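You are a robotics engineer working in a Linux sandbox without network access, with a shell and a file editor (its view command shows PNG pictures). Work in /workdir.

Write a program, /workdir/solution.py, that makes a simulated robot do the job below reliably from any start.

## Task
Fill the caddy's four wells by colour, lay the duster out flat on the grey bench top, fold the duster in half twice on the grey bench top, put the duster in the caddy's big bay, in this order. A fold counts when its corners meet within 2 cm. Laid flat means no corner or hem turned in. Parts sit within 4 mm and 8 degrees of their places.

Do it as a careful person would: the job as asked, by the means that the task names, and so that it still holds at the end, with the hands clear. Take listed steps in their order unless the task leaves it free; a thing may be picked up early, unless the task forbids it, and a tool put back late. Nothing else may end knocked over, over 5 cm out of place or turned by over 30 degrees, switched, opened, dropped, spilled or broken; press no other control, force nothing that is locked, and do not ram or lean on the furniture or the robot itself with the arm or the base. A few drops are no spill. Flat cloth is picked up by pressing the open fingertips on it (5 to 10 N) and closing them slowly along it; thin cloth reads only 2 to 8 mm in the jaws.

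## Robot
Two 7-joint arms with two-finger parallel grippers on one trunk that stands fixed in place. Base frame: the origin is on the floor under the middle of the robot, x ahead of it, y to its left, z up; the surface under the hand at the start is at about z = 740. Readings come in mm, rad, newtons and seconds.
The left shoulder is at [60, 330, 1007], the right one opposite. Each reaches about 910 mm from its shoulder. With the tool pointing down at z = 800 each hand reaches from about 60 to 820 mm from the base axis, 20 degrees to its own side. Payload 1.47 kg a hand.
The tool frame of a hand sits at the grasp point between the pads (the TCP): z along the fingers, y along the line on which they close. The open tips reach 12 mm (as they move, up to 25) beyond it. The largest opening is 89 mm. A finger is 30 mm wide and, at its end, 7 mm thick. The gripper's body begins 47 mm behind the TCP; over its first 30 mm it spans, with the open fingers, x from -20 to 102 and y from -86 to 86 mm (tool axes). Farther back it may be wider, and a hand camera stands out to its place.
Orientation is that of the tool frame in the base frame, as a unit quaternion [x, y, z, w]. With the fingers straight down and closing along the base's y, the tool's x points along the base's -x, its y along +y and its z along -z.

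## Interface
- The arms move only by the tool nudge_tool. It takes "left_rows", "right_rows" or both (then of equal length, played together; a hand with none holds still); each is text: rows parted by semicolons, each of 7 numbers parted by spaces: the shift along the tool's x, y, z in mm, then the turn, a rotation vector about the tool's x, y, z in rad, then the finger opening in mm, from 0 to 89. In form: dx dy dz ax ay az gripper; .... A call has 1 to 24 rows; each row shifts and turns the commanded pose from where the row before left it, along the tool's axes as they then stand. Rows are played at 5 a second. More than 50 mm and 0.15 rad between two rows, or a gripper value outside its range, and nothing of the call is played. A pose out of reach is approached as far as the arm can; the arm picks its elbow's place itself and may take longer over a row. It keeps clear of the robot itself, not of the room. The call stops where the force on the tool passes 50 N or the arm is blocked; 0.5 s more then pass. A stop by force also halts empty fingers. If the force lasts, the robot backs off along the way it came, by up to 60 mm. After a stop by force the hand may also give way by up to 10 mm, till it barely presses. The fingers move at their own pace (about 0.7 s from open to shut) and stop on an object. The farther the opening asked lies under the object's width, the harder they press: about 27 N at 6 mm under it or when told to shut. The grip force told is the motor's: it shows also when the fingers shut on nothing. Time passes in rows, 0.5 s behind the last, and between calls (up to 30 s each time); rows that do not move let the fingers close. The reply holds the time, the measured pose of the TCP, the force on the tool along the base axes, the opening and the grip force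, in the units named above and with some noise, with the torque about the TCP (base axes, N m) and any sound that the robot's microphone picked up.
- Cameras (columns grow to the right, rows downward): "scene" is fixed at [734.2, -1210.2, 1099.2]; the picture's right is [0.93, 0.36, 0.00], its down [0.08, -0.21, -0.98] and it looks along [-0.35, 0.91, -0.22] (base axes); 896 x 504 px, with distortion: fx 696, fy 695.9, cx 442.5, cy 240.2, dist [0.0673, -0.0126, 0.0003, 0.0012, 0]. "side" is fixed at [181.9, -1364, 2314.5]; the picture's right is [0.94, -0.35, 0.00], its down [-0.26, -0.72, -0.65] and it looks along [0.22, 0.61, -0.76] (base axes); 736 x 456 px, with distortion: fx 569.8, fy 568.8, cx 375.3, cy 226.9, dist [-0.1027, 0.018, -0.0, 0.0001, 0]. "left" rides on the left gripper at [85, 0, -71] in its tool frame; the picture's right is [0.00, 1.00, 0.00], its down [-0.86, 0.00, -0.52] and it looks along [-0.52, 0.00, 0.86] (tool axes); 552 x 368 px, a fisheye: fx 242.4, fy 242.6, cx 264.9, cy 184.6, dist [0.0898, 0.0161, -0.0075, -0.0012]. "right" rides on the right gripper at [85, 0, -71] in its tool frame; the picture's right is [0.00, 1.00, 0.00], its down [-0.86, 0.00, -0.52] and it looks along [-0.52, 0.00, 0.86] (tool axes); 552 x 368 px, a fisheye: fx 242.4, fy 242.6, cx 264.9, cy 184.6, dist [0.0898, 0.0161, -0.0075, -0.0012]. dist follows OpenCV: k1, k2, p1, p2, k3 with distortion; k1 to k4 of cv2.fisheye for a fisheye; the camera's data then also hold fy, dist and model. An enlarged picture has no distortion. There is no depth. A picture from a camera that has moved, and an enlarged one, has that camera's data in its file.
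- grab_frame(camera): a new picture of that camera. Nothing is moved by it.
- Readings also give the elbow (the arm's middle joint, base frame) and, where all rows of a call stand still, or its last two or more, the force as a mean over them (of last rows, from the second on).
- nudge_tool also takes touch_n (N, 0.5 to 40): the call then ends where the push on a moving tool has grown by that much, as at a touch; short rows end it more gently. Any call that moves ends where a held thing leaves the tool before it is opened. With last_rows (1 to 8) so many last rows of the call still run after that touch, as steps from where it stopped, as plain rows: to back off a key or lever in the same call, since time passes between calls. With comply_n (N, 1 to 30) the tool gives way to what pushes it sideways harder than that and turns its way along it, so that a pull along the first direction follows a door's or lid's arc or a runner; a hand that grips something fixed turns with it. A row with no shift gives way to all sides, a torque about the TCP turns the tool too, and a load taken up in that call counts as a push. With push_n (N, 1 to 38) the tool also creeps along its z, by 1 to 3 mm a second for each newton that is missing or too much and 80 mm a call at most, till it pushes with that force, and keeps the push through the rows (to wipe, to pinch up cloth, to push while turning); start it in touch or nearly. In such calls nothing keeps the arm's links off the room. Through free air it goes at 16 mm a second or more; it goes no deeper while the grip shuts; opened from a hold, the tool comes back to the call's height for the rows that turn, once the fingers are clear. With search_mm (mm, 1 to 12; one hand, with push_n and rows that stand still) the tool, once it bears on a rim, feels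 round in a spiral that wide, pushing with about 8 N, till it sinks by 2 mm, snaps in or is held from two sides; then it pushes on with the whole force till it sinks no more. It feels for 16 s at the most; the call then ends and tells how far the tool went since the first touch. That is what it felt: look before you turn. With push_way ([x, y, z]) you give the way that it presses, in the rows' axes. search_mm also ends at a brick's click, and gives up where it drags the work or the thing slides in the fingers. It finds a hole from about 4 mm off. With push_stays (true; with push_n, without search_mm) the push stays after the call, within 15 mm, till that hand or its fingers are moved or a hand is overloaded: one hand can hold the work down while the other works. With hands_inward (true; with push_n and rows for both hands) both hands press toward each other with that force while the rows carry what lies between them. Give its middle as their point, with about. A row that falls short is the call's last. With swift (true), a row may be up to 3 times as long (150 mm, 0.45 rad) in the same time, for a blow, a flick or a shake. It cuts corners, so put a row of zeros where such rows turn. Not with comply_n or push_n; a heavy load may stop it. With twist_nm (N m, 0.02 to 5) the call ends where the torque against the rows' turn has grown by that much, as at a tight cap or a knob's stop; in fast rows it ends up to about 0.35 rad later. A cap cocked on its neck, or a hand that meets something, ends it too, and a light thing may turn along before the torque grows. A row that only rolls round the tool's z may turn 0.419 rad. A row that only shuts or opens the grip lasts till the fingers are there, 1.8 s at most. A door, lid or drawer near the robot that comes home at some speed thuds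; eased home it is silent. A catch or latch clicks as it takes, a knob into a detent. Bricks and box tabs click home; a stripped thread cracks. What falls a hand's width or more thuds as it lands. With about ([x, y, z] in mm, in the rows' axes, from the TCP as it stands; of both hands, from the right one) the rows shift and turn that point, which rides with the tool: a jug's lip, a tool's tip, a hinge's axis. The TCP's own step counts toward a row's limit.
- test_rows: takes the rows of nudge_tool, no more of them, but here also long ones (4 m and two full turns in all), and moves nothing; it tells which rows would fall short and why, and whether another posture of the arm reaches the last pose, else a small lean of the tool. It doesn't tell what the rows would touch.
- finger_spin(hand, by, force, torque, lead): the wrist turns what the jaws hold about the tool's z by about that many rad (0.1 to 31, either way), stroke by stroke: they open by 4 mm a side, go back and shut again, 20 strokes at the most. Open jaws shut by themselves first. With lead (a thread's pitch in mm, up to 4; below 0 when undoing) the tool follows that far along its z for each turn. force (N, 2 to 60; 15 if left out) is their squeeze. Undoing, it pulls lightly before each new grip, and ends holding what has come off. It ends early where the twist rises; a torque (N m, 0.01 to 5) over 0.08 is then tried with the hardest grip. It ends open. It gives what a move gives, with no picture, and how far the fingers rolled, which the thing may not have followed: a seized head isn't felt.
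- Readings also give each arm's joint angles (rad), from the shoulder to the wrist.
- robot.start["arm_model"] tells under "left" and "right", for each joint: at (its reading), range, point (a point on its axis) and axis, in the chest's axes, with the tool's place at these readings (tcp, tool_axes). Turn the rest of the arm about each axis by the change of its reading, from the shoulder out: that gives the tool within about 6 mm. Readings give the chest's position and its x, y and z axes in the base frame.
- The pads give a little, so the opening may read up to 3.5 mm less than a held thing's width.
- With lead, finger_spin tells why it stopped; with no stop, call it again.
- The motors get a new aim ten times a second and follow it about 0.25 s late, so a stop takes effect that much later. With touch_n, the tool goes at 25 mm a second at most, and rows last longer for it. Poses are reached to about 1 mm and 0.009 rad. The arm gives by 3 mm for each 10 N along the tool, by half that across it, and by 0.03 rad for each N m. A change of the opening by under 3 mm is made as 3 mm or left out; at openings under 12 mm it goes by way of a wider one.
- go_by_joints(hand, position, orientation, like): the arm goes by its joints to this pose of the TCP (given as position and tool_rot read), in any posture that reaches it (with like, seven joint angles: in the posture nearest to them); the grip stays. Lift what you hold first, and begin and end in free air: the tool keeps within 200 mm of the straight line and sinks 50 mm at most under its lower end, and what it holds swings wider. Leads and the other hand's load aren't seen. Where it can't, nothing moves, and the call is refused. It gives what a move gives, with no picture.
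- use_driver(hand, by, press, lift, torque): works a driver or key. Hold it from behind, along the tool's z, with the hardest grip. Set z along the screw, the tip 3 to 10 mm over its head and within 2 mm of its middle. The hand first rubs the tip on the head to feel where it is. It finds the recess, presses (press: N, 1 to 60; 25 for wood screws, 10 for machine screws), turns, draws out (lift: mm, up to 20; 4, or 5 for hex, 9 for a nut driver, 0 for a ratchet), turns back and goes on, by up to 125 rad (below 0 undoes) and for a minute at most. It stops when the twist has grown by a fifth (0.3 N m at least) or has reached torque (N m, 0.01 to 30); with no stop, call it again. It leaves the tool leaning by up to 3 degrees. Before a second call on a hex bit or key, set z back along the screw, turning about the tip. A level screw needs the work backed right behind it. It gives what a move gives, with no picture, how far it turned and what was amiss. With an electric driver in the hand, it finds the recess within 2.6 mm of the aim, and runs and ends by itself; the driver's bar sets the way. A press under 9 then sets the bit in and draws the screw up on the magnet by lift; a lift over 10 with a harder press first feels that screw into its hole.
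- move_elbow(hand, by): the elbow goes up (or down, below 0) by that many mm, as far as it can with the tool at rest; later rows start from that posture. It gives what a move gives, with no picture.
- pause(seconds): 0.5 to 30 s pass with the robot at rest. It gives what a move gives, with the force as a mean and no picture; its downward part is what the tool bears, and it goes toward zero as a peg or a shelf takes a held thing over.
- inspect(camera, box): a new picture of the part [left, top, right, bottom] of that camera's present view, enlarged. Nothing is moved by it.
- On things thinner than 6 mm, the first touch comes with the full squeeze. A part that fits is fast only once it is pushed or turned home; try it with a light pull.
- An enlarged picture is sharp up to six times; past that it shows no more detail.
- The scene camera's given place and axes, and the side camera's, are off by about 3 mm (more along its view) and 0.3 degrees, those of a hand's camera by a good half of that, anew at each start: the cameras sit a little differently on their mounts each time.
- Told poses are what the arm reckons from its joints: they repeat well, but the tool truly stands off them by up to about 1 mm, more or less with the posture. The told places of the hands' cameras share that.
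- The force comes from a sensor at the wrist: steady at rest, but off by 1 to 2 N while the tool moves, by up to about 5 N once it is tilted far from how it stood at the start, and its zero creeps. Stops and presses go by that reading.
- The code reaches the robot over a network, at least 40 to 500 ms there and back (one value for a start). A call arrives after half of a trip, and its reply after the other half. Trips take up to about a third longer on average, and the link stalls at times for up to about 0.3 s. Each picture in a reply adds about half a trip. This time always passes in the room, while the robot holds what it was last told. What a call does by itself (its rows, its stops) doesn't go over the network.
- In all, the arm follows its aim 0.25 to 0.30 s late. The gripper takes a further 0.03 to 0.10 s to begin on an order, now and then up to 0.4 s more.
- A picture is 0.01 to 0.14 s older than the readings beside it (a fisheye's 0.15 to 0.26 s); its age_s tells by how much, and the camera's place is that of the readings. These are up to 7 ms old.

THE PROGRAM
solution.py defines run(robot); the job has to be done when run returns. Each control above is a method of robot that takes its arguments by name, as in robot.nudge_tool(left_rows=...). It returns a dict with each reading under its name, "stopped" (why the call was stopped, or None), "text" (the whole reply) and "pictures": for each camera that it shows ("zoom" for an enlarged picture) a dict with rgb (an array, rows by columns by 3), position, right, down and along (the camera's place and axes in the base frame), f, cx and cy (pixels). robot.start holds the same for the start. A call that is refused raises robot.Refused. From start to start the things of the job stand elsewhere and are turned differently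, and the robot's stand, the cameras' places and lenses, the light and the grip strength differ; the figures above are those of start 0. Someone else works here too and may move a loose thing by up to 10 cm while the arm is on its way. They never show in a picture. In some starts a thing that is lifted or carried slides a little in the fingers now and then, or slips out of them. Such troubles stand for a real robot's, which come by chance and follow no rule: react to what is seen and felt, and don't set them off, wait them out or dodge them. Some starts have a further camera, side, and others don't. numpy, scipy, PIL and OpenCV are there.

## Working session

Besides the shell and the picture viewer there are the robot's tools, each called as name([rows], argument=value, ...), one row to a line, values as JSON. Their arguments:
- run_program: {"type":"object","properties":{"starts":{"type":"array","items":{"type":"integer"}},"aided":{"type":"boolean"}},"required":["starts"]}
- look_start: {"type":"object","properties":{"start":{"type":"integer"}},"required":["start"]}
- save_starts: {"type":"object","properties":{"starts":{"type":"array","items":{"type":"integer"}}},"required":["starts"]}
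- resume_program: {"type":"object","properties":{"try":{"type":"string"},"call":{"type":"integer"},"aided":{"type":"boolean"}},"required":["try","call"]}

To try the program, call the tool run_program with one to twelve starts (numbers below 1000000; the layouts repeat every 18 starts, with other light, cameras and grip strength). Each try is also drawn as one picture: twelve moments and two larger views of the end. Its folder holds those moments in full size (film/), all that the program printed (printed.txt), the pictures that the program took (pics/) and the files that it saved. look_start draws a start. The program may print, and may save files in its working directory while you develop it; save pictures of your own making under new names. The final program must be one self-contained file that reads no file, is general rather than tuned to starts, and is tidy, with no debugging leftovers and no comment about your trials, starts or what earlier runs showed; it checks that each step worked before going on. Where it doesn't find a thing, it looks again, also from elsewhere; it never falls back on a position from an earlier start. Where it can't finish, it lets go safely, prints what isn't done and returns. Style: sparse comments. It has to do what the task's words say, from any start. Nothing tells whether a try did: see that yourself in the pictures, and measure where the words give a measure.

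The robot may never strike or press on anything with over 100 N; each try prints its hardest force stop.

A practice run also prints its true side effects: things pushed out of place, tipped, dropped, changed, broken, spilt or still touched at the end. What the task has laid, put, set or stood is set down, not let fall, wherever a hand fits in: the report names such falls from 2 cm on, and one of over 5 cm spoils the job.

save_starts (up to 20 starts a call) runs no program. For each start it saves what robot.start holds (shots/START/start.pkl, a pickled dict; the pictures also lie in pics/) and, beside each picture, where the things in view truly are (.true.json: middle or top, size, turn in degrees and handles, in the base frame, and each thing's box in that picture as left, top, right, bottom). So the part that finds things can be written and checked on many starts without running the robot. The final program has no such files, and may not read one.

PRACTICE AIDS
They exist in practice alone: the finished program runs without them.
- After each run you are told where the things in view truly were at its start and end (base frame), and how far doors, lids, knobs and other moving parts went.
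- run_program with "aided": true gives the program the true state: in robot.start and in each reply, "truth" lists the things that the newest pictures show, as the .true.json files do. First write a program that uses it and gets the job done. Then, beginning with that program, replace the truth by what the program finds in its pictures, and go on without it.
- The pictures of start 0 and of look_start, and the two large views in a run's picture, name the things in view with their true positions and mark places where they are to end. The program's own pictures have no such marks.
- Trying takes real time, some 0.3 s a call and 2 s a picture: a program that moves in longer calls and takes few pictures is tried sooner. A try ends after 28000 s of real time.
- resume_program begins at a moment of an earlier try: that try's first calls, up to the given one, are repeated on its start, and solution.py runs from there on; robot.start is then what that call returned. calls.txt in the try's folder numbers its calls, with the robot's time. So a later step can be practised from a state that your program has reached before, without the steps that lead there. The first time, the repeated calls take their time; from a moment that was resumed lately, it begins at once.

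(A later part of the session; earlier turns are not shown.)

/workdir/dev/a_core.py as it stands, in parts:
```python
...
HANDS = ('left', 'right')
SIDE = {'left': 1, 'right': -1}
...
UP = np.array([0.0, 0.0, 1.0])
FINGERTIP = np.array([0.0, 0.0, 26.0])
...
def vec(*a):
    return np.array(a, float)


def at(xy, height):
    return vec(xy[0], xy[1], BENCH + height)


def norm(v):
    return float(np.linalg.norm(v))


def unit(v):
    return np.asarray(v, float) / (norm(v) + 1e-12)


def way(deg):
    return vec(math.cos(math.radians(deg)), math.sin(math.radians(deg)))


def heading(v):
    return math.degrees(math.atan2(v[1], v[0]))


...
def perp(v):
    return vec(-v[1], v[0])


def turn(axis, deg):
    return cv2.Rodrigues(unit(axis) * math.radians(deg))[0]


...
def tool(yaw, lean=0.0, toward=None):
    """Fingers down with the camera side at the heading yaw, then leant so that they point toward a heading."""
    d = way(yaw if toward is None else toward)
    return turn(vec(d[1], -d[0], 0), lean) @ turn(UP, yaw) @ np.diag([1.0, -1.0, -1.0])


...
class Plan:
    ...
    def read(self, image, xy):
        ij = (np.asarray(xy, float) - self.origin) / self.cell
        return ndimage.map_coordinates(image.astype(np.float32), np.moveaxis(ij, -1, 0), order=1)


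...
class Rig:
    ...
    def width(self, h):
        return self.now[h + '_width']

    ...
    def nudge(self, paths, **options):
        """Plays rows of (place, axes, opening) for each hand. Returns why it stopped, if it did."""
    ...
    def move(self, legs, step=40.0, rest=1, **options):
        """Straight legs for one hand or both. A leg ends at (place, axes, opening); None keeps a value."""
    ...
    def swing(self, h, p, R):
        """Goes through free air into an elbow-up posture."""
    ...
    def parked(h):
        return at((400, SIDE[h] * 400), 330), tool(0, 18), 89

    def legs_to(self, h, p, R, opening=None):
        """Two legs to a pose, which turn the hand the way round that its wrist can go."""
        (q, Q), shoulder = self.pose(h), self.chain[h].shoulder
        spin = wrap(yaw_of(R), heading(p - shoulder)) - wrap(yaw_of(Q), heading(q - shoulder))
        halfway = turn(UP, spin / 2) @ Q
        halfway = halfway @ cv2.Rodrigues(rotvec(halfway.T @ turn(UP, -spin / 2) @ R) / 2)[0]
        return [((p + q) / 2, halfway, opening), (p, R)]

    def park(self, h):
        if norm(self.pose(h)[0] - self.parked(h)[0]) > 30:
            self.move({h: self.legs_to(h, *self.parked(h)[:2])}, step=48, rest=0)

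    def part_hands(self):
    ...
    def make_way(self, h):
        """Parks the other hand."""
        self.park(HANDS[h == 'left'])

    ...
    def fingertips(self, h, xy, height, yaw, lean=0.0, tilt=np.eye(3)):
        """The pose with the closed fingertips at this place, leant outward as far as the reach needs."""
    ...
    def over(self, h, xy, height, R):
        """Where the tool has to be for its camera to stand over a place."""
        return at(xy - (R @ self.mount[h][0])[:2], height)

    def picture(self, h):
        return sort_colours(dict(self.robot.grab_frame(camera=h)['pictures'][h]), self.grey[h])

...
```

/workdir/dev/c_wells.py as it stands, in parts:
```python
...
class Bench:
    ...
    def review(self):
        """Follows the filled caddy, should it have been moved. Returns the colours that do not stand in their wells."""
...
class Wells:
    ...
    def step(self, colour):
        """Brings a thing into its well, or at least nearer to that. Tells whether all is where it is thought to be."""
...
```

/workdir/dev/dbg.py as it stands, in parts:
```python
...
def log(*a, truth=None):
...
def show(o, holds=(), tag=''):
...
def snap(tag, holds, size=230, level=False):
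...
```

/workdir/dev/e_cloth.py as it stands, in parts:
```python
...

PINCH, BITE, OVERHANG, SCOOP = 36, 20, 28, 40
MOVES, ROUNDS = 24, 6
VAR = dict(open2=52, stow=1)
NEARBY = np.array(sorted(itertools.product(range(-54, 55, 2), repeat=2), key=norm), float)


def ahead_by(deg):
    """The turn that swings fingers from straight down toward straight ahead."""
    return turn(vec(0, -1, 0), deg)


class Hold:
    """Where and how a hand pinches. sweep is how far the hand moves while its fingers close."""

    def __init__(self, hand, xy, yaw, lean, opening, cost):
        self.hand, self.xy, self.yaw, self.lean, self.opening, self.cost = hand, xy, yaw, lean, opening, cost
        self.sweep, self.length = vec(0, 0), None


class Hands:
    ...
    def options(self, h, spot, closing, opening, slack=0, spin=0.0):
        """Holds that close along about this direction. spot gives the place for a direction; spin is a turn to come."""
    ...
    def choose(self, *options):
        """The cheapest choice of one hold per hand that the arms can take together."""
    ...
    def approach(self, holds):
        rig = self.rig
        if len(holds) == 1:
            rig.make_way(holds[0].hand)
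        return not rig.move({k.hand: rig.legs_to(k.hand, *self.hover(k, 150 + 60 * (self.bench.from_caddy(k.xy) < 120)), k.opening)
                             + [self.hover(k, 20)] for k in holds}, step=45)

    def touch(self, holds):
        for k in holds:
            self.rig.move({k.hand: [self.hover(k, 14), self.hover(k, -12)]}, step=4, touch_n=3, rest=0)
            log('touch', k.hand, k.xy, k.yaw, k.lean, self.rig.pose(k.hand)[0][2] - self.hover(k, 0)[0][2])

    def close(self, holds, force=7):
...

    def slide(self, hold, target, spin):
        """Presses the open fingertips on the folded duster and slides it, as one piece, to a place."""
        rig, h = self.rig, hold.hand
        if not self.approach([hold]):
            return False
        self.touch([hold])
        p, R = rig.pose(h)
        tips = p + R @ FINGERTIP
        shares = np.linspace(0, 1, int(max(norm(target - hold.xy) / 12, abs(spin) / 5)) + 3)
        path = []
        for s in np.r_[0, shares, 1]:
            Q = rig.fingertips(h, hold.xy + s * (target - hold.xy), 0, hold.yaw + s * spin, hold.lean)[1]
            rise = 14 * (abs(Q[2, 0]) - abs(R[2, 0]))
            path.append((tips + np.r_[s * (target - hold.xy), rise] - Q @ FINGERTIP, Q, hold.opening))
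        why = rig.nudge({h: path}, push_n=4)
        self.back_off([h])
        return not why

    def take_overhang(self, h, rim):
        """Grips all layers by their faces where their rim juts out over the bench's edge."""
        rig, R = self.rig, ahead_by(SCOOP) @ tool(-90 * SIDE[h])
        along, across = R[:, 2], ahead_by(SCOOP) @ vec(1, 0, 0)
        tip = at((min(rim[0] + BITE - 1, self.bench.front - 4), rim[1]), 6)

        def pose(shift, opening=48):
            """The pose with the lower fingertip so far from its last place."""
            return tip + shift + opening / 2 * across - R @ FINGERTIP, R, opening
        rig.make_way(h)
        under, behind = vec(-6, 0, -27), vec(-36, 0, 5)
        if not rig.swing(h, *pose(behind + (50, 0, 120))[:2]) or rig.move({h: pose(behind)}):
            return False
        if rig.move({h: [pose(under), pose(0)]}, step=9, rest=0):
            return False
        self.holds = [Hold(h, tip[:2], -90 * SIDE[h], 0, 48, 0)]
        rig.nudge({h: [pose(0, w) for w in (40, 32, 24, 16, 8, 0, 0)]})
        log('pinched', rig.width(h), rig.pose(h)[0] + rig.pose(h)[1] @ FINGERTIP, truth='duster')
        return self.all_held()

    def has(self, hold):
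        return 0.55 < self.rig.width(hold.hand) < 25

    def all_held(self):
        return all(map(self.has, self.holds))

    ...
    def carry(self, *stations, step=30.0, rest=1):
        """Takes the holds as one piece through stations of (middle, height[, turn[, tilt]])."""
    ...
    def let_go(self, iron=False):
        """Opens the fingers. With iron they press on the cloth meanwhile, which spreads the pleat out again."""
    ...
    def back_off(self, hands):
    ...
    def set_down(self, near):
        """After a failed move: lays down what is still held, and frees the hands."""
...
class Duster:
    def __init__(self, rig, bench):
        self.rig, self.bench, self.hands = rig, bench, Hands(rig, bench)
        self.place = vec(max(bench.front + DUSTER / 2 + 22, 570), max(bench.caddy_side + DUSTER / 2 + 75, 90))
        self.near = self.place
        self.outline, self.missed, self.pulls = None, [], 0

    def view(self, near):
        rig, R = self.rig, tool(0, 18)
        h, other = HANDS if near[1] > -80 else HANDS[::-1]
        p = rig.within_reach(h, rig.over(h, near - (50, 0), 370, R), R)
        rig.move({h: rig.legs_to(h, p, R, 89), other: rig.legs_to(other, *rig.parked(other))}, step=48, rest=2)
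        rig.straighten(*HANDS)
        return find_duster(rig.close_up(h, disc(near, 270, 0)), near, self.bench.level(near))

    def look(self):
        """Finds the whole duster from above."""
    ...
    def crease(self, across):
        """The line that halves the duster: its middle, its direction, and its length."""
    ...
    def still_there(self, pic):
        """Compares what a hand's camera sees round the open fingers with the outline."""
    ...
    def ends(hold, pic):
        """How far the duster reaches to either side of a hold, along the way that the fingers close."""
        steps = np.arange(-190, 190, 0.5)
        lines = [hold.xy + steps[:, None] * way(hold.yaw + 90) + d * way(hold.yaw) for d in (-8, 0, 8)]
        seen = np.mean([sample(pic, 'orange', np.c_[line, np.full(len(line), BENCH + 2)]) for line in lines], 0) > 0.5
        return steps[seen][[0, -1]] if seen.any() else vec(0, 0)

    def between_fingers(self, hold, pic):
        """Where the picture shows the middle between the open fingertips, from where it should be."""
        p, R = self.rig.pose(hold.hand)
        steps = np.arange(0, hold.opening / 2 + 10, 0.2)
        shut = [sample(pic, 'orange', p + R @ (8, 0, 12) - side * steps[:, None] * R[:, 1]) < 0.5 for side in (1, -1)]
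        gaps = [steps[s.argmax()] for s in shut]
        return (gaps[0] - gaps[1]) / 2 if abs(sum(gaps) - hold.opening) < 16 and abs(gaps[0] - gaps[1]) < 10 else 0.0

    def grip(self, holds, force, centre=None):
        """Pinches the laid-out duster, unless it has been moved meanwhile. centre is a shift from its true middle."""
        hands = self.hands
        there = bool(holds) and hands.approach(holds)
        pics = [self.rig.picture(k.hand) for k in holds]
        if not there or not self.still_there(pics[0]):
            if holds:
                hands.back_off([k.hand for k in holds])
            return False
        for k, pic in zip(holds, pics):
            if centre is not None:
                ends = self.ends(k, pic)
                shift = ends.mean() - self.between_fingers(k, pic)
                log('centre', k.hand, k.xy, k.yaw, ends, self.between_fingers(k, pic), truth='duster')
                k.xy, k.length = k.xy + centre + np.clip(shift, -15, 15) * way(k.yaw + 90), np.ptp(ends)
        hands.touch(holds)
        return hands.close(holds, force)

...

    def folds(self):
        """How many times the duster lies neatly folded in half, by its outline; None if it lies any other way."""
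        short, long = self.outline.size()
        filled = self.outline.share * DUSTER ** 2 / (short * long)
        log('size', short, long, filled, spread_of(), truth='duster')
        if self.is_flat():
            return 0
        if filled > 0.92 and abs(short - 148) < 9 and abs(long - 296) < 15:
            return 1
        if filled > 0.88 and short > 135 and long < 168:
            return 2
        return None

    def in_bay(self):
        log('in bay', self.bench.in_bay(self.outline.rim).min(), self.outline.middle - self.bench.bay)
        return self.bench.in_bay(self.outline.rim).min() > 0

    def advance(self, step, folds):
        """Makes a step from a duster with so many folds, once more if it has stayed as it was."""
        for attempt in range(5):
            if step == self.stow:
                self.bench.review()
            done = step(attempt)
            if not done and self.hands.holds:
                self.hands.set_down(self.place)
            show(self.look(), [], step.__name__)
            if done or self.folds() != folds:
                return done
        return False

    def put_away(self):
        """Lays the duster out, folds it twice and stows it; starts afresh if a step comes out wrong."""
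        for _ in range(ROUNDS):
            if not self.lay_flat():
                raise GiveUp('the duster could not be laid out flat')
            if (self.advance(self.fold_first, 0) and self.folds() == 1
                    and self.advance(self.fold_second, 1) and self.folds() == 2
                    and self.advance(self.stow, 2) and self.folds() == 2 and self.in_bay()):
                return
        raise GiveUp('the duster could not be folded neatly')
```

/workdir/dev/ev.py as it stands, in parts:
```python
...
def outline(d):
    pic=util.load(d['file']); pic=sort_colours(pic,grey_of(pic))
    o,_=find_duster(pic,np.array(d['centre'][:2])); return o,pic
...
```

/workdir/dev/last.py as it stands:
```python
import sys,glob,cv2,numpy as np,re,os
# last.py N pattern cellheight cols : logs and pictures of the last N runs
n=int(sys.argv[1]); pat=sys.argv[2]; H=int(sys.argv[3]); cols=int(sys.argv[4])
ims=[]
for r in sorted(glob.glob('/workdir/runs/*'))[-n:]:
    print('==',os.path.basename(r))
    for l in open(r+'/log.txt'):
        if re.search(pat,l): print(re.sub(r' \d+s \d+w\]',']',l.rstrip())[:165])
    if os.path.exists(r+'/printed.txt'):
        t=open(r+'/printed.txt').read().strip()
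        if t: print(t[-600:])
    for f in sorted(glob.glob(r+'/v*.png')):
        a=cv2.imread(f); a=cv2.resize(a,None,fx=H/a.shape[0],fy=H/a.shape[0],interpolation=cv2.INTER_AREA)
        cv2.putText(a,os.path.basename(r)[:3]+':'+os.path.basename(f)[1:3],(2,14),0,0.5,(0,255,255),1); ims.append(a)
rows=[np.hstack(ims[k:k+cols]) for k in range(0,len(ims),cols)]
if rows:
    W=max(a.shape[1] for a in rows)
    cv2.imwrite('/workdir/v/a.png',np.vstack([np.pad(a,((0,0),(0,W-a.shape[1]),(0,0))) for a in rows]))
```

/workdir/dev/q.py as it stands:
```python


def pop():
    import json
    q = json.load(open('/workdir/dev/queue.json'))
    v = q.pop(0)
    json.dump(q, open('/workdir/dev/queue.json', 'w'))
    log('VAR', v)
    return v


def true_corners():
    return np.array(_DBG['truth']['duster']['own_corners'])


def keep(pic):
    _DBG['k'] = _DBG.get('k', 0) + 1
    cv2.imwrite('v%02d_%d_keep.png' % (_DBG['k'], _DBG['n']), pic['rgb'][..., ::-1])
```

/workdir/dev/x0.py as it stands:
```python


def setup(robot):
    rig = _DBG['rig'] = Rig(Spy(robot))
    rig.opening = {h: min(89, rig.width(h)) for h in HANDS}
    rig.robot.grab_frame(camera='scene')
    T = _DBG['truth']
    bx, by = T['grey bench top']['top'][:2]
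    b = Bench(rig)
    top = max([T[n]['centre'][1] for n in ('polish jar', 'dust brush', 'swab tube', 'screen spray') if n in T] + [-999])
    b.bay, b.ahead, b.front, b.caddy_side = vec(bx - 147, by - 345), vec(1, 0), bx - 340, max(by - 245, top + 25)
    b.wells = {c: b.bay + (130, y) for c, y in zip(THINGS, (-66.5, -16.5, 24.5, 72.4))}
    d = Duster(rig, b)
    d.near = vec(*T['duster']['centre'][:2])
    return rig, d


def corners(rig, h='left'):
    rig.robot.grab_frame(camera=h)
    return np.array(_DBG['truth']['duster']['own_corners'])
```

View /workdir/v/a.png

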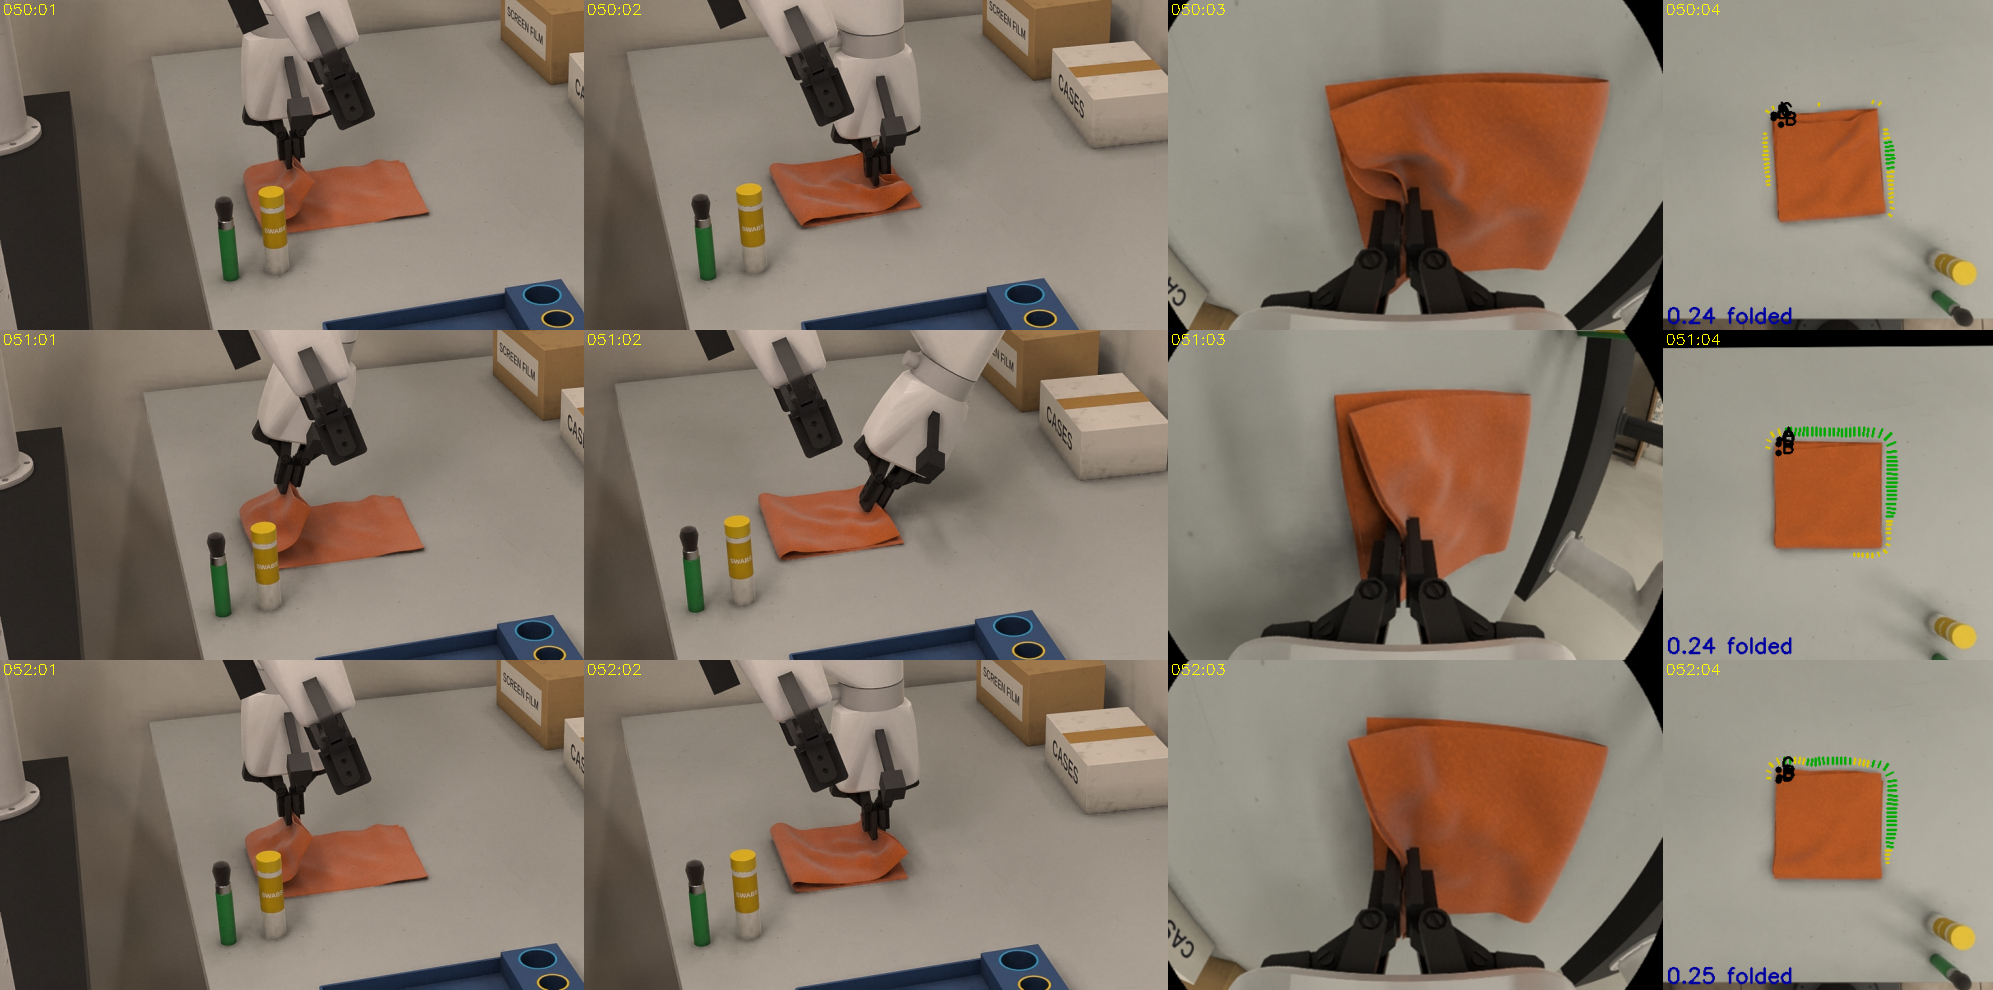

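```bash
cd /workdir/dev; cp e_cloth.py old/e_cloth_052.py; python3 - <<'E'
s=open('e_cloth.py').read()
i=s.index('    def slide(self'); j=s.index('    def has(self')
s=s[:i]+'''    def slide(self, hold, target, spin):
        """Presses the open fingertips on the folded duster and slides it, as one piece, to a place."""
        rig, h = self.rig, hold.hand
        self.touch([hold])
        p, R = rig.pose(h)
        tips = p + R @ FINGERTIP
        shares = np.linspace(0, 1, int(max(norm(target - hold.xy) / 12, abs(spin) / 5)) + 3)
        path = []
        for s in np.r_[0, shares, 1]:
            Q = rig.fingertips(h, hold.xy + s * (target - hold.xy), 0, hold.yaw + s * spin, hold.lean)[1]
            rise = 14 * (abs(Q[2, 0]) - abs(R[2, 0]))
            path.append((tips + np.r_[s * (target - hold.xy), rise] - Q @ FINGERTIP, Q, hold.opening))
        rig.nudge({h: path}, push_n=4)
        self.back_off([h])

    def scoop(self, k, shift=0, opening=48):
        """The pose, pointing ahead and down, with the lower fingertip so far from a hold at the bench's edge."""
        R = tilted(k, SCOOP) @ tool(k.yaw)
        return at(k.xy, 6) + shift + opening / 2 * SIDE[k.hand] * -R[:, 1] - R @ FINGERTIP, R, opening

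    def come_to_edge(self, k):
        rig, behind = self.rig, vec(-36, 0, 5)
        rig.make_way(k.hand)
        return rig.swing(k.hand, *self.scoop(k, behind + (50, 0, 120))[:2]) and not rig.move({k.hand: self.scoop(k, behind)})

    def take_overhang(self, k):
        """Grips all layers by their faces where they jut out over the bench's edge."""
        if self.rig.move({k.hand: [self.scoop(k, vec(-6, 0, -27)), self.scoop(k)]}, step=9, rest=0):
            self.rig.move({k.hand: self.scoop(k, vec(-36, 0, 5))})
            self.back_off([k.hand])
            return False
        self.rig.nudge({k.hand: [self.scoop(k, 0, w) for w in (40, 32, 24, 16, 8, 0, 0)]})
        self.holds = [k]
        log('pinched', self.rig.width(k.hand), k.xy, truth='duster')
        return self.all_held()

    def drop_end(self, drift, opening):
        """Opens the fingers and drifts the way that the end in them has to tip over."""
        h = self.holds[0].hand
        p, R = self.rig.pose(h)
        self.rig.nudge({h: [(p + s * np.r_[drift, 0], R, s * opening) for s in (0.2, 0.4, 0.6, 0.8, 1, 1)]})
        self.back_off([h])
        self.holds = []

'''+s[j:]
i=s.index('def ahead_by'); j=s.index('class Hold:')
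s=s[:i]+'''def tilted(hold, deg):
    """The turn that swings a hold's fingers from straight down toward ahead, in the plane in which they close."""
    return turn(np.r_[SIDE[hold.hand] * way(hold.yaw), 0], deg)


'''+s[j:]
s=s.replace("VAR = dict(open2=52, stow=1)\n","")
i=s.index('    def grip(self, holds'); j=s.index('    def folds(self')
s=s[:i]+'''    def arrived(self, holds, there):
        """Pictures from the hands at their holds; none if they are not there, or the duster has been moved meanwhile."""
        pics = [self.rig.picture(k.hand) for k in holds if there]
        if pics and self.still_there(pics[0]):
            return pics
        if holds:
            self.hands.back_off([k.hand for k in holds])
        return []

    def fold_first(self):
        """Lifts the duster by its middle line, so that the halves hang together, and trails both down the same way."""
        hands, ahead = self.hands, vec(1, 0)
        middle, along, length = self.crease(ahead)
        along = along * np.sign(along[1])
        holds = hands.choose(*[
            hands.options(h, lambda _: middle + SIDE[h] * (length / 2 - 20) * along, perp(along), PINCH) for h in HANDS])
        pics = self.arrived(holds, holds and hands.approach(holds))
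        if not pics:
            return False
        for k, pic in zip(holds, pics):
            shift = self.ends(k, pic).mean() - self.between_fingers(k, pic)
            log('centre', k.hand, k.xy, k.yaw, self.ends(k, pic), self.between_fingers(k, pic), truth='duster')
            k.xy = k.xy + ahead + np.clip(shift, -15, 15) * way(k.yaw + 90)
        hands.touch(holds)
        end, tilt = vec(max(self.bench.front + 35, 450), self.place[1]), turn(vec(0, -1, 0), 35)
        if not (hands.close(holds)
                and hands.carry((hands.middle(), 160), (end + 210 * ahead, 160, 90 - heading(along)), step=22, rest=2)
                and hands.carry((end + 170 * ahead, 115), (end + 60 * ahead, 25, 0, tilt), (end + 15 * ahead, 14, 0, tilt),
                                (end, 4, 0, tilt), step=15)):
            return False
        hands.let_go()
        self.near = end + 65 * ahead
        return True

    def lengthwise(self):
        """The folded duster's middle, its axis away from the robot, and its length. A strip's axis is its long one."""
        ahead, across = self.crease(vec(0, 1)), self.crease(vec(1, 0))
        middle, along, length = across if across[2] > 1.3 * ahead[2] else ahead
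        return middle, along * math.copysign(1, along[0]), length

    def at_edge(self, y):
        """Whether the folded duster's near end juts out over the bench's edge. If not, it is slid there."""
        hands, (middle, along, length) = self.hands, self.lengthwise()
        target, spin = vec(self.bench.front - OVERHANG + length / 2, y), -heading(along)
        log('edge', middle - target, spin)
        if abs(middle[0] - target[0]) < 5 and abs(middle[1] - y) < 20 and abs(spin) < 4:
            return True
        holds = hands.choose(hands.options('left', lambda _: middle, perp(along), 60, 0, spin))
        if self.arrived(holds, holds and hands.approach(holds)):
            hands.slide(holds[0], target, spin)
            self.near = target
        return False

    def take_end(self, h):
        middle, along, length = self.lengthwise()
        xy = middle - (length / 2 - BITE) * along
        hold = Hold(h, vec(min(xy[0], self.bench.front - 4), xy[1]), heading(along) - 90 * SIDE[h], 0, 48, 0)
        return bool(self.arrived([hold], self.hands.come_to_edge(hold))) and self.hands.take_overhang(hold)

    def fold_second(self):
        """Takes the strip's near end at the bench's edge and rolls it over onto the far end."""
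        hands, bench = self.hands, self.bench
        if not (self.at_edge(max(bench.caddy_side + 140, bench.front / 2 - 115)) and self.take_end('left')):
            return False
        hold, (middle, along, _) = hands.holds[0], self.lengthwise()
        start = hold.xy
        run = (2 * (middle - start) @ along - 5) * along
        if not hands.carry(*[(start + run * (1 - math.cos(t)) / 2, 19 + 42 * math.sin(t), 0, tilted(hold, SCOOP * max(0, 1 - t / 1.57)))
                             for t in np.linspace(0, math.pi, 9)[1:]], step=17):
            return False
        hands.drop_end(42 * along, 60)
        self.near = middle + 75 * along
        return True

    def stow(self):
        """Takes the square by its crease at the bench's edge and trails it down into the bay."""
        hands, bench = self.hands, self.bench
        if not self.at_edge(max(bench.caddy_side + 120, 10)):
            return False
        bench.review()
        if not self.take_end('right'):
            return False
        hold, (_, along, length) = hands.holds[0], self.lengthwise()
        bay, ahead = bench.bay, bench.ahead
        end, tilt = bay - (length / 2 - BITE) * ahead, turn(np.r_[-perp(ahead), 0], SCOOP)
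        if not hands.carry((hold.xy + 35 * along, 90, 0, tilted(hold, SCOOP)), (hold.xy + 90 * along, 185, 0, tilted(hold, SCOOP)),
                           (bay + 35 * ahead, 185, heading(ahead) - heading(along), tilt), step=30, rest=2):
            return False
        snap('hang', hands.holds, 170)
        if not hands.carry((bay + 55 * ahead, 128, 0, tilt), (bay + 25 * ahead, 75, 0, tilt), (end + 25 * ahead, 35, 0, tilt),
                           (end, 17, 0, tilted(hold, 25)), step=14):
            return False
        snap('down', hands.holds, 130)
        hands.drop_end(-6 * ahead, 24)
        self.near = bay
        return True

'''+s[j:]
i=s.index('    def advance(self'); j=s.index('    def put_away')
s=s[:i]+'''    def advance(self, step, folds):
        """Makes a step from a duster with so many folds, and again while it has stayed as it was."""
        for _ in range(8):
            done = step()
            if not done and self.hands.holds:
                self.hands.set_down(self.place)
            show(self.look(), [], step.__name__)
            if done or self.folds() != folds:
                return done
        return False

'''+s[j:]
open('e_cloth.py','w').write(s)
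E
cat > x8.py <<'E'


def run(robot):
    rig, d = setup(robot)
    d.bench.review = lambda: []
    d.look()
    n = d.folds()
    if n == 0:
        n = d.advance(d.fold_first, 0) and d.folds()
    if n == 1:
        n = d.advance(d.fold_second, 1) and d.folds()
    if n == 2:
        d.advance(d.stow, 2)
        d.folds()
        d.in_bay()
E
python3 - <<'E'
exec(open('/workdir/dev/a_core.py').read())
for s,h in ((1,'left'),(-1,'right')):
    yaw=-90*s
    R=turn(np.r_[s*way(yaw),0],40)@tool(yaw); print(h,R[:,2].round(2), (s*-R[:,1]).round(2))
print(turn(np.r_[-perp(vec(1,0)),0],40)@-UP)
E
./mk.sh a_core.py dbg.py b_see.py c_wells.py d_outline.py e_cloth.py x0.py x8.py; python3 lint.py
```

```text
left [ 0.64  0.   -0.77] [0.77 0.   0.64]
right [ 0.64 -0.   -0.77] [ 0.77 -0.    0.64]
[ 0.64278761  0.         -0.76604444]
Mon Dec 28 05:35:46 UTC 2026
never used Wells
never used locate_front
never used fill
never used put_away
```

resume_program(try="033_start18", call=73, aided=true)

```text
start 18: the program ran to its end; ended at 267 s after 49 calls; force stops 0; side effects: none; picture: runs/053_start18/film.png
truly, at the start (base frame, mm): screen spray middle [337.0, -456.0, 800.0], turned 122.0 degrees; swab tube middle [368.0, -121.0, 789.0], turned -180.0 degrees; dust brush middle [317.0, -123.0, 790.0], turned -99.0 degrees; polish jar middle [344.0, -540.0, 768.0], turned 64.0 degrees; duster middle [518.0, 184.0, 758.0], its own corners [[518.0, 269.0, 756.0], [561.0, 202.0, 741.0], [414.0, 86.0, 741.0], [501.0, 249.0, 751.0]], 25% lying open; grey bench top top [635.0, -30.0, 740.0], turned -90.0 degrees; caddy's big bay top [488.0, -375.0, 744.0], turned -90.0 degrees; cleaning caddy middle [520.0, -375.0, 755.0], turned -90.0 degrees
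truly, at the end (base frame, mm): screen spray middle [337.0, -456.0, 800.0], turned 122.0 degrees; swab tube middle [368.0, -121.0, 789.0], turned -180.0 degrees; dust brush middle [317.0, -123.0, 790.0], turned -99.0 degrees; polish jar middle [344.0, -540.0, 768.0], turned 64.0 degrees; duster middle [474.0, -374.0, 751.0], its own corners [[546.0, -316.0, 745.0], [523.0, -291.0, 745.0], [553.0, -305.0, 745.0], [553.0, -319.0, 745.0]], 27% lying open; grey bench top top [635.0, -30.0, 740.0], turned -90.0 degrees; caddy's big bay top [488.0, -375.0, 744.0], turned -90.0 degrees; cleaning caddy middle [520.0, -375.0, 755.0], turned -90.0 degrees
```

```bash
cd /workdir; python3 dev/last.py 1 '.' 330 6
```

```text
== 053_start18
[3] size 148.5 298.5 1.00 (7 8 287 293 294 300) | TRUE 582,-24,741 579,270,741 583,276,743 583,-17,744 0.53
[3] edge [94.2 86. ] 89.8
[5] astray 0.00
[6] touch left [509.7 130. ] -89.8 0 -2.50
[10] >> fold_second
[10] size 150.0 300.8 0.99 (7 8 286 291 293 298) | TRUE 572,113,741 279,117,741 274,121,743 565,115,745 0.52
[10] edge [3.  2.9] 1.00
[13] astray 0.00
[15] pinched 2.90 [290.   49.1] | TRUE 571,113,741 276,114,746 271,118,750 564,115,745 0.51
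[20] >> fold_second
[20] size 149.6 150.2 0.99 (5 5 6 9 11 14) | TRUE 571,113,741 563,114,748 575,116,742 566,114,743 0.26
[20] edge [159.7  21. ] 0.84
[22] astray 319.5
[23] touch left [500.9  45. ] -0.84 0 -0.80
[27] >> stow
[27] size 151.5 153.5 0.97 (5 5 6 9 11 14) | TRUE 411,93,741 403,94,748 415,96,742 406,94,743 0.26
[27] edge [-1.9  0. ] -0.45
[28]    ! nudge_tool the left forearm leant on something, up to 32 N / stopped in row 7 (left hand): the arm was blocked (forearm on something outside); the commande
[29]    ! go_by_joints the left forearm leant on something, up to 11 N
[30]    ! nudge_tool the left forearm leant on something, up to 7 N
[31] astray 0.00
[32]    ! nudge_tool the left forearm leant on something, up to 4 N
[33] pinched 4.30 [285.1  23.6] | TRUE 407,93,741 390,98,748 410,95,745 402,94,745 0.26
[34]    ! nudge_tool the left forearm leant on something, up to 13 N
[36]    ! move_elbow left hand out of reach, approached as far as the arm can: row 1
[36] elbow left [-119.9  164.9  217. ] [-155.   124.8  221.9]
[37]    ! move_elbow right hand out of reach, approached as far as the arm can: row 1
[37] elbow right [ -61.1 -123.1  264.1] [-52.8 -45.1 289.1]
[39] hang | TRUE 540,-321,799 549,-300,833 555,-313,802 544,-320,803 0.1
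[41] down | TRUE 546,-316,745 522,-291,745 553,-306,745 553,-320,745 0.24
[44] straighten left (0.54 -0.86 -0.54 2.43 -0.46 1.20 0.21) (-0.24 -0.71 -0.00 2.45 0.08 1.10 -0.27)
[46] >> stow
[46] size 157.4 158.4 0.91 (8 13 14 33 34 41) | TRUE 546,-316,745 523,-291,745 553,-305,745 553,-319,745 0.27
[46] in bay 1.53 [-14.5   0.6]
```

View /workdir/v/a.png

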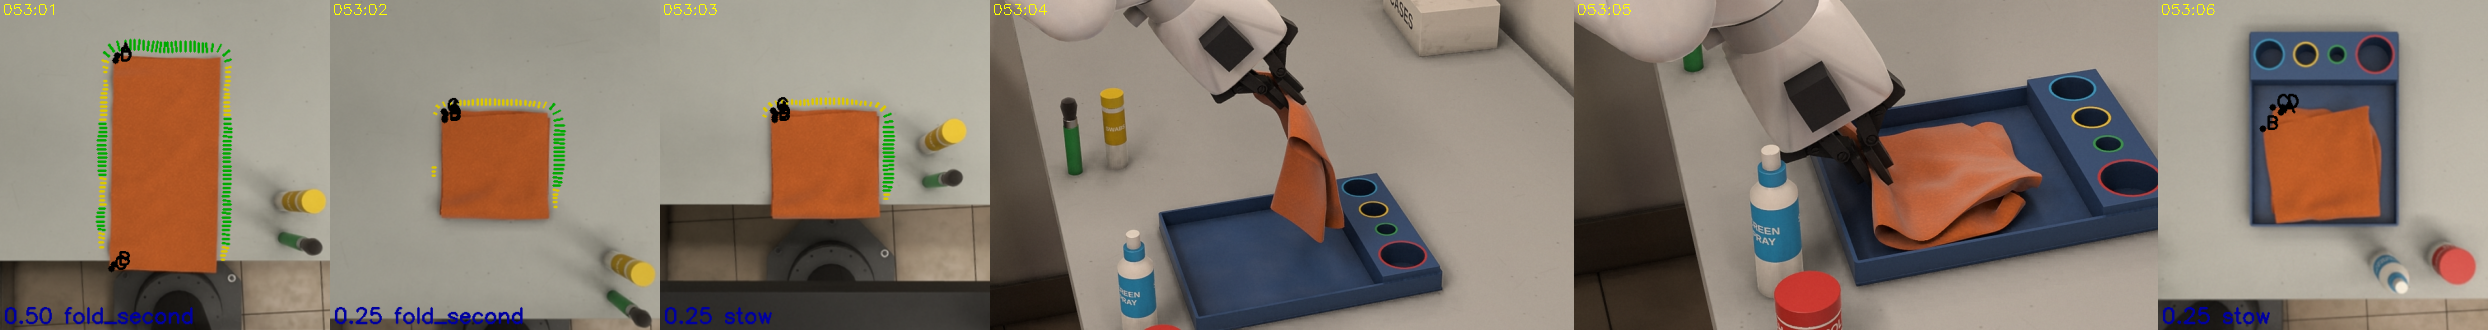

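```bash
cd /workdir/dev; python3 - <<'E'
s=open('e_cloth.py').read()
i=s.index('    def lengthwise(self'); j=s.index('    def folds(self')
s=s[:i]+'''    def lengthwise(self):
        """The strip's middle, its long axis away from the robot, and how far it reaches toward the robot."""
        middle, along, length = max(self.crease(vec(0, 1)), self.crease(vec(1, 0)), key=lambda v: v[2])
        return middle, along * math.copysign(1, along[0]), length / 2

    def cornerwise(self):
        """The square's middle, its diagonal away from the four gathered corners, and how far they lie from the middle."""
        corners = self.outline.corners()
        middle, i = corners.mean(0), (corners @ self.open).argmax()
        return middle, unit(corners[i - 2] - corners[i]), norm(corners[i] - middle)

    def at_edge(self, lie, overhang, y):
        """Whether the folded duster lies with its near end jutting out over the bench's edge. If not, it is slid there."""
        hands, (middle, along, half) = self.hands, lie
        target, spin = vec(self.bench.front - overhang + half, y), -heading(along)
        log('edge', middle - target, spin)
        if abs(middle[0] - target[0]) < 5 and abs(middle[1] - y) < 20 and abs(spin) < 4:
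            return True
        closing = perp(along) if half > 130 else way(-spin / 2 + 90)
        holds = hands.choose(hands.options('left', lambda _: middle, closing, 60, 0, spin))
        if self.arrived(holds, holds and hands.approach(holds)):
            hands.slide(holds[0], target, spin)
            self.near, self.open = target, way(heading(self.open) + spin)
        return False

    def take_end(self, h, lie, bite):
        middle, along, half = lie
        xy = middle - (half - bite) * along
        hold = Hold(h, vec(min(xy[0], self.bench.front - 4), xy[1]), heading(along) - 90 * SIDE[h], 0, 48, 0)
        return bool(self.arrived([hold], self.hands.come_to_edge(hold))) and self.hands.take_overhang(hold)

    def fold_second(self):
        """Takes the strip's near end at the bench's edge and rolls it over onto the far end."""
        hands, bench = self.hands, self.bench
        middle, along, _ = lie = self.lengthwise()
        if not (self.at_edge(lie, 28, max(bench.caddy_side + 140, bench.front / 2 - 115)) and self.take_end('left', lie, 20)):
            return False
        hold = hands.holds[0]
        start, run = hold.xy, (2 * (middle - hold.xy) @ along - 5) * along
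        if not hands.carry(*[(start + run * (1 - math.cos(t)) / 2, 19 + 42 * math.sin(t), 0, tilted(hold, SCOOP * max(0, 1 - t / 1.57)))
                             for t in np.linspace(0, math.pi, 9)[1:]], step=17):
            return False
        hands.open_out(42 * np.r_[along, 0], 60)
        self.near, self.open = middle + 75 * along, unit(self.open + along)
        return True

    def stow(self):
        """Takes the square by its gathered corners at the bench's edge and trails it down across the bay."""
        hands, bench = self.hands, self.bench
        middle, along, half = lie = self.cornerwise()
        if not self.at_edge(lie, 42, max(bench.caddy_side + 140, 10)):
            return False
        bench.review()
        if not self.take_end('right', lie, 36):
            return False
        hold, bay, ahead = hands.holds[0], bench.bay, way(heading(bench.ahead) + VAR['diag'])
        end, tilt = bay - (middle - hold.xy) @ along * ahead, turn(np.r_[-perp(ahead), 0], SCOOP)
        if not hands.carry((hold.xy + 40 * along, 110, 0, tilted(hold, SCOOP)), (hold.xy + 110 * along, 235, 0, tilted(hold, SCOOP)),
                           (bay + VAR['out'] * ahead, 235, heading(ahead) - heading(along), tilt), step=30, rest=2):
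            return False
        snap('hang', hands.holds, 170)
        if not hands.carry((bay + VAR['out'] * ahead, 180, 0, tilt), (bay + 55 * ahead, 110, 0, tilt), (end + 40 * ahead, 45, 0, tilt),
                           (end, 18, 0, tilt), step=14):
            return False
        snap('down', hands.holds, 130)
        hands.open_out(15 * tilt @ np.r_[ahead, 0], 30)
        self.near = bay
        return True

'''+s[j:]
i=s.index('    def drop_end'); j=s.index('    def has(self')
s=s[:i]+'''    def open_out(self, drift, opening):
        """Opens the fingers and drifts meanwhile, so that they do not drag at the end between them."""
        h = self.holds[0].hand
        p, R = self.rig.pose(h)
        self.rig.nudge({h: [(p + s * drift, R, s * opening) for s in (0.2, 0.4, 0.6, 0.8, 1, 1)]})
        self.back_off([h])
        self.holds = []

'''+s[j:]
s=s.replace("PINCH, BITE, OVERHANG, SCOOP = 36, 20, 28, 40","PINCH, SCOOP = 36, 40\nVAR = dict(diag=45, out=100)")
s=s.replace("        self.near = self.place\n        self.outline,","        self.near, self.open = self.place, vec(1, 0)\n        self.outline,")
s=s.replace("        self.near = end + 65 * ahead\n","        self.near, self.open = end + 65 * ahead, ahead\n")
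s=s.replace("rig.over(h, near - (50, 0), 370, R)","rig.over(h, vec(max(near[0] - 50, 390), near[1]), 370, R)")
open('e_cloth.py','w').write(s)
s=open('a_core.py').read()
s=s.replace('''        if norm(self.pose(h)[0] - self.parked(h)[0]) > 30:
            self.move({h: self.legs_to(h, *self.parked(h)[:2])}, step=48, rest=0)
''','''        p, R, _ = self.parked(h)
        if norm(self.pose(h)[0] - p) > 30 and not (h == 'left' and self.swing(h, p, R)):
            self.move({h: self.legs_to(h, p, R)}, step=48, rest=0)
''')
open('a_core.py','w').write(s)
s=open('x8.py').read()
s=s.replace("    d.look()\n","    VAR.update(pop())\n    d.look()\n",1)
open('x8.py','w').write(s)
E
./mk.sh a_core.py dbg.py b_see.py c_wells.py d_outline.py e_cloth.py x0.py q.py x8.py; python3 lint.py; echo '[{}]' > queue.json
```

```text
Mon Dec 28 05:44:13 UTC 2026
never used Wells
never used true_corners
never used locate_front
never used fill
never used put_away
```

resume_program(try="033_start18", call=73, aided=true)

```text
start 18: the program ran to its end; ended at 273 s after 49 calls; force stops 0; side effects: none; picture: runs/054_start18/film.png
truly, at the start (base frame, mm): screen spray middle [337.0, -456.0, 800.0], turned 122.0 degrees; swab tube middle [368.0, -121.0, 789.0], turned -180.0 degrees; dust brush middle [317.0, -123.0, 790.0], turned -99.0 degrees; polish jar middle [344.0, -540.0, 768.0], turned 64.0 degrees; duster middle [518.0, 184.0, 758.0], its own corners [[518.0, 269.0, 756.0], [561.0, 202.0, 741.0], [414.0, 86.0, 741.0], [501.0, 249.0, 751.0]], 25% lying open; grey bench top top [635.0, -30.0, 740.0], turned -90.0 degrees; caddy's big bay top [488.0, -375.0, 744.0], turned -90.0 degrees; cleaning caddy middle [520.0, -375.0, 755.0], turned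 -90.0 degrees
truly, at the end (base frame, mm): screen spray middle [337.0, -456.0, 800.0], turned 122.0 degrees; swab tube middle [368.0, -121.0, 789.0], turned -180.0 degrees; dust brush middle [317.0, -123.0, 790.0], turned -99.0 degrees; polish jar middle [344.0, -540.0, 768.0], turned 64.0 degrees; duster middle [480.0, -390.0, 748.0], its own corners [[418.0, -455.0, 745.0], [419.0, -462.0, 762.0], [410.0, -459.0, 751.0], [416.0, -456.0, 746.0]], 26% lying open; grey bench top top [635.0, -30.0, 740.0], turned -90.0 degrees; caddy's big bay top [488.0, -375.0, 744.0], turned -90.0 degrees; cleaning caddy middle [520.0, -375.0, 755.0], turned -90.0 degrees
```

```bash
cd /workdir; python3 dev/last.py 1 '.' 330 6
```

```text
== 054_start18
[1] VAR {}
[3] size 148.5 298.5 1.00 (7 8 287 293 294 300) | TRUE 582,-24,741 579,270,741 583,276,743 583,-17,744 0.53
[3] edge [94.2 86. ] 89.8
[5] astray 0.00
[6] touch left [509.7 130. ] -89.8 0 -2.60
[10] >> fold_second
[10] size 150.6 300.1 0.98 (7 8 286 291 293 298) | TRUE 572,114,741 279,118,741 274,122,743 565,115,745 0.52
[10] edge [3.6 3.4] 1.19
[13] astray 0.00
[15] pinched 2.90 [290.7  50. ] | TRUE 570,114,741 275,115,746 271,119,750 563,115,745 0.51
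[20] >> fold_second
[20] size 149.8 150.4 0.99 (5 5 5 8 10 12) | TRUE 570,113,741 563,114,748 574,116,743 566,114,744 0.26
[20] edge [141.3   1.7] 136.2
[22] astray 0.00
[23] touch left [498.6  45.7] -68.1 0 -0.70
[27] straighten left (1.64 -0.52 -0.51 2.10 -0.54 1.40 1.24) (0.95 -0.44 0.00 2.13 -0.26 1.28 1.01)
[29] >> stow
[29] size 150.6 153.3 0.98 (6 7 7 9 14 14) | TRUE 259,45,737 264,38,748 255,46,741 262,41,742 0.27
[29] edge [-1.7  4.9] 0.20
[33] astray 0.00
[35] pinched 6.00 [287.3  49.2] | TRUE 290,40,743 265,41,775 285,48,748 284,43,750 0.25
[38]    ! move_elbow right hand out of reach, approached as far as the arm can: row 1
[38] elbow right [  -5.1 -246.   168.2] [-10.9 -39.1 295.2]
[40] hang | TRUE 569,-311,972 550,-327,1004 560,-308,978 563,-312,979 0.12
[42] down | TRUE 446,-433,759 427,-450,791 437,-431,764 440,-435,766 0.24
[46] >> stow
[46] size 152.1 152.2 0.97 (2 8 11 15 17 18) | TRUE 418,-455,745 419,-462,762 410,-459,751 416,-456,746 0.26
[46] in bay 4.50 [ -6.8 -13.8]
```

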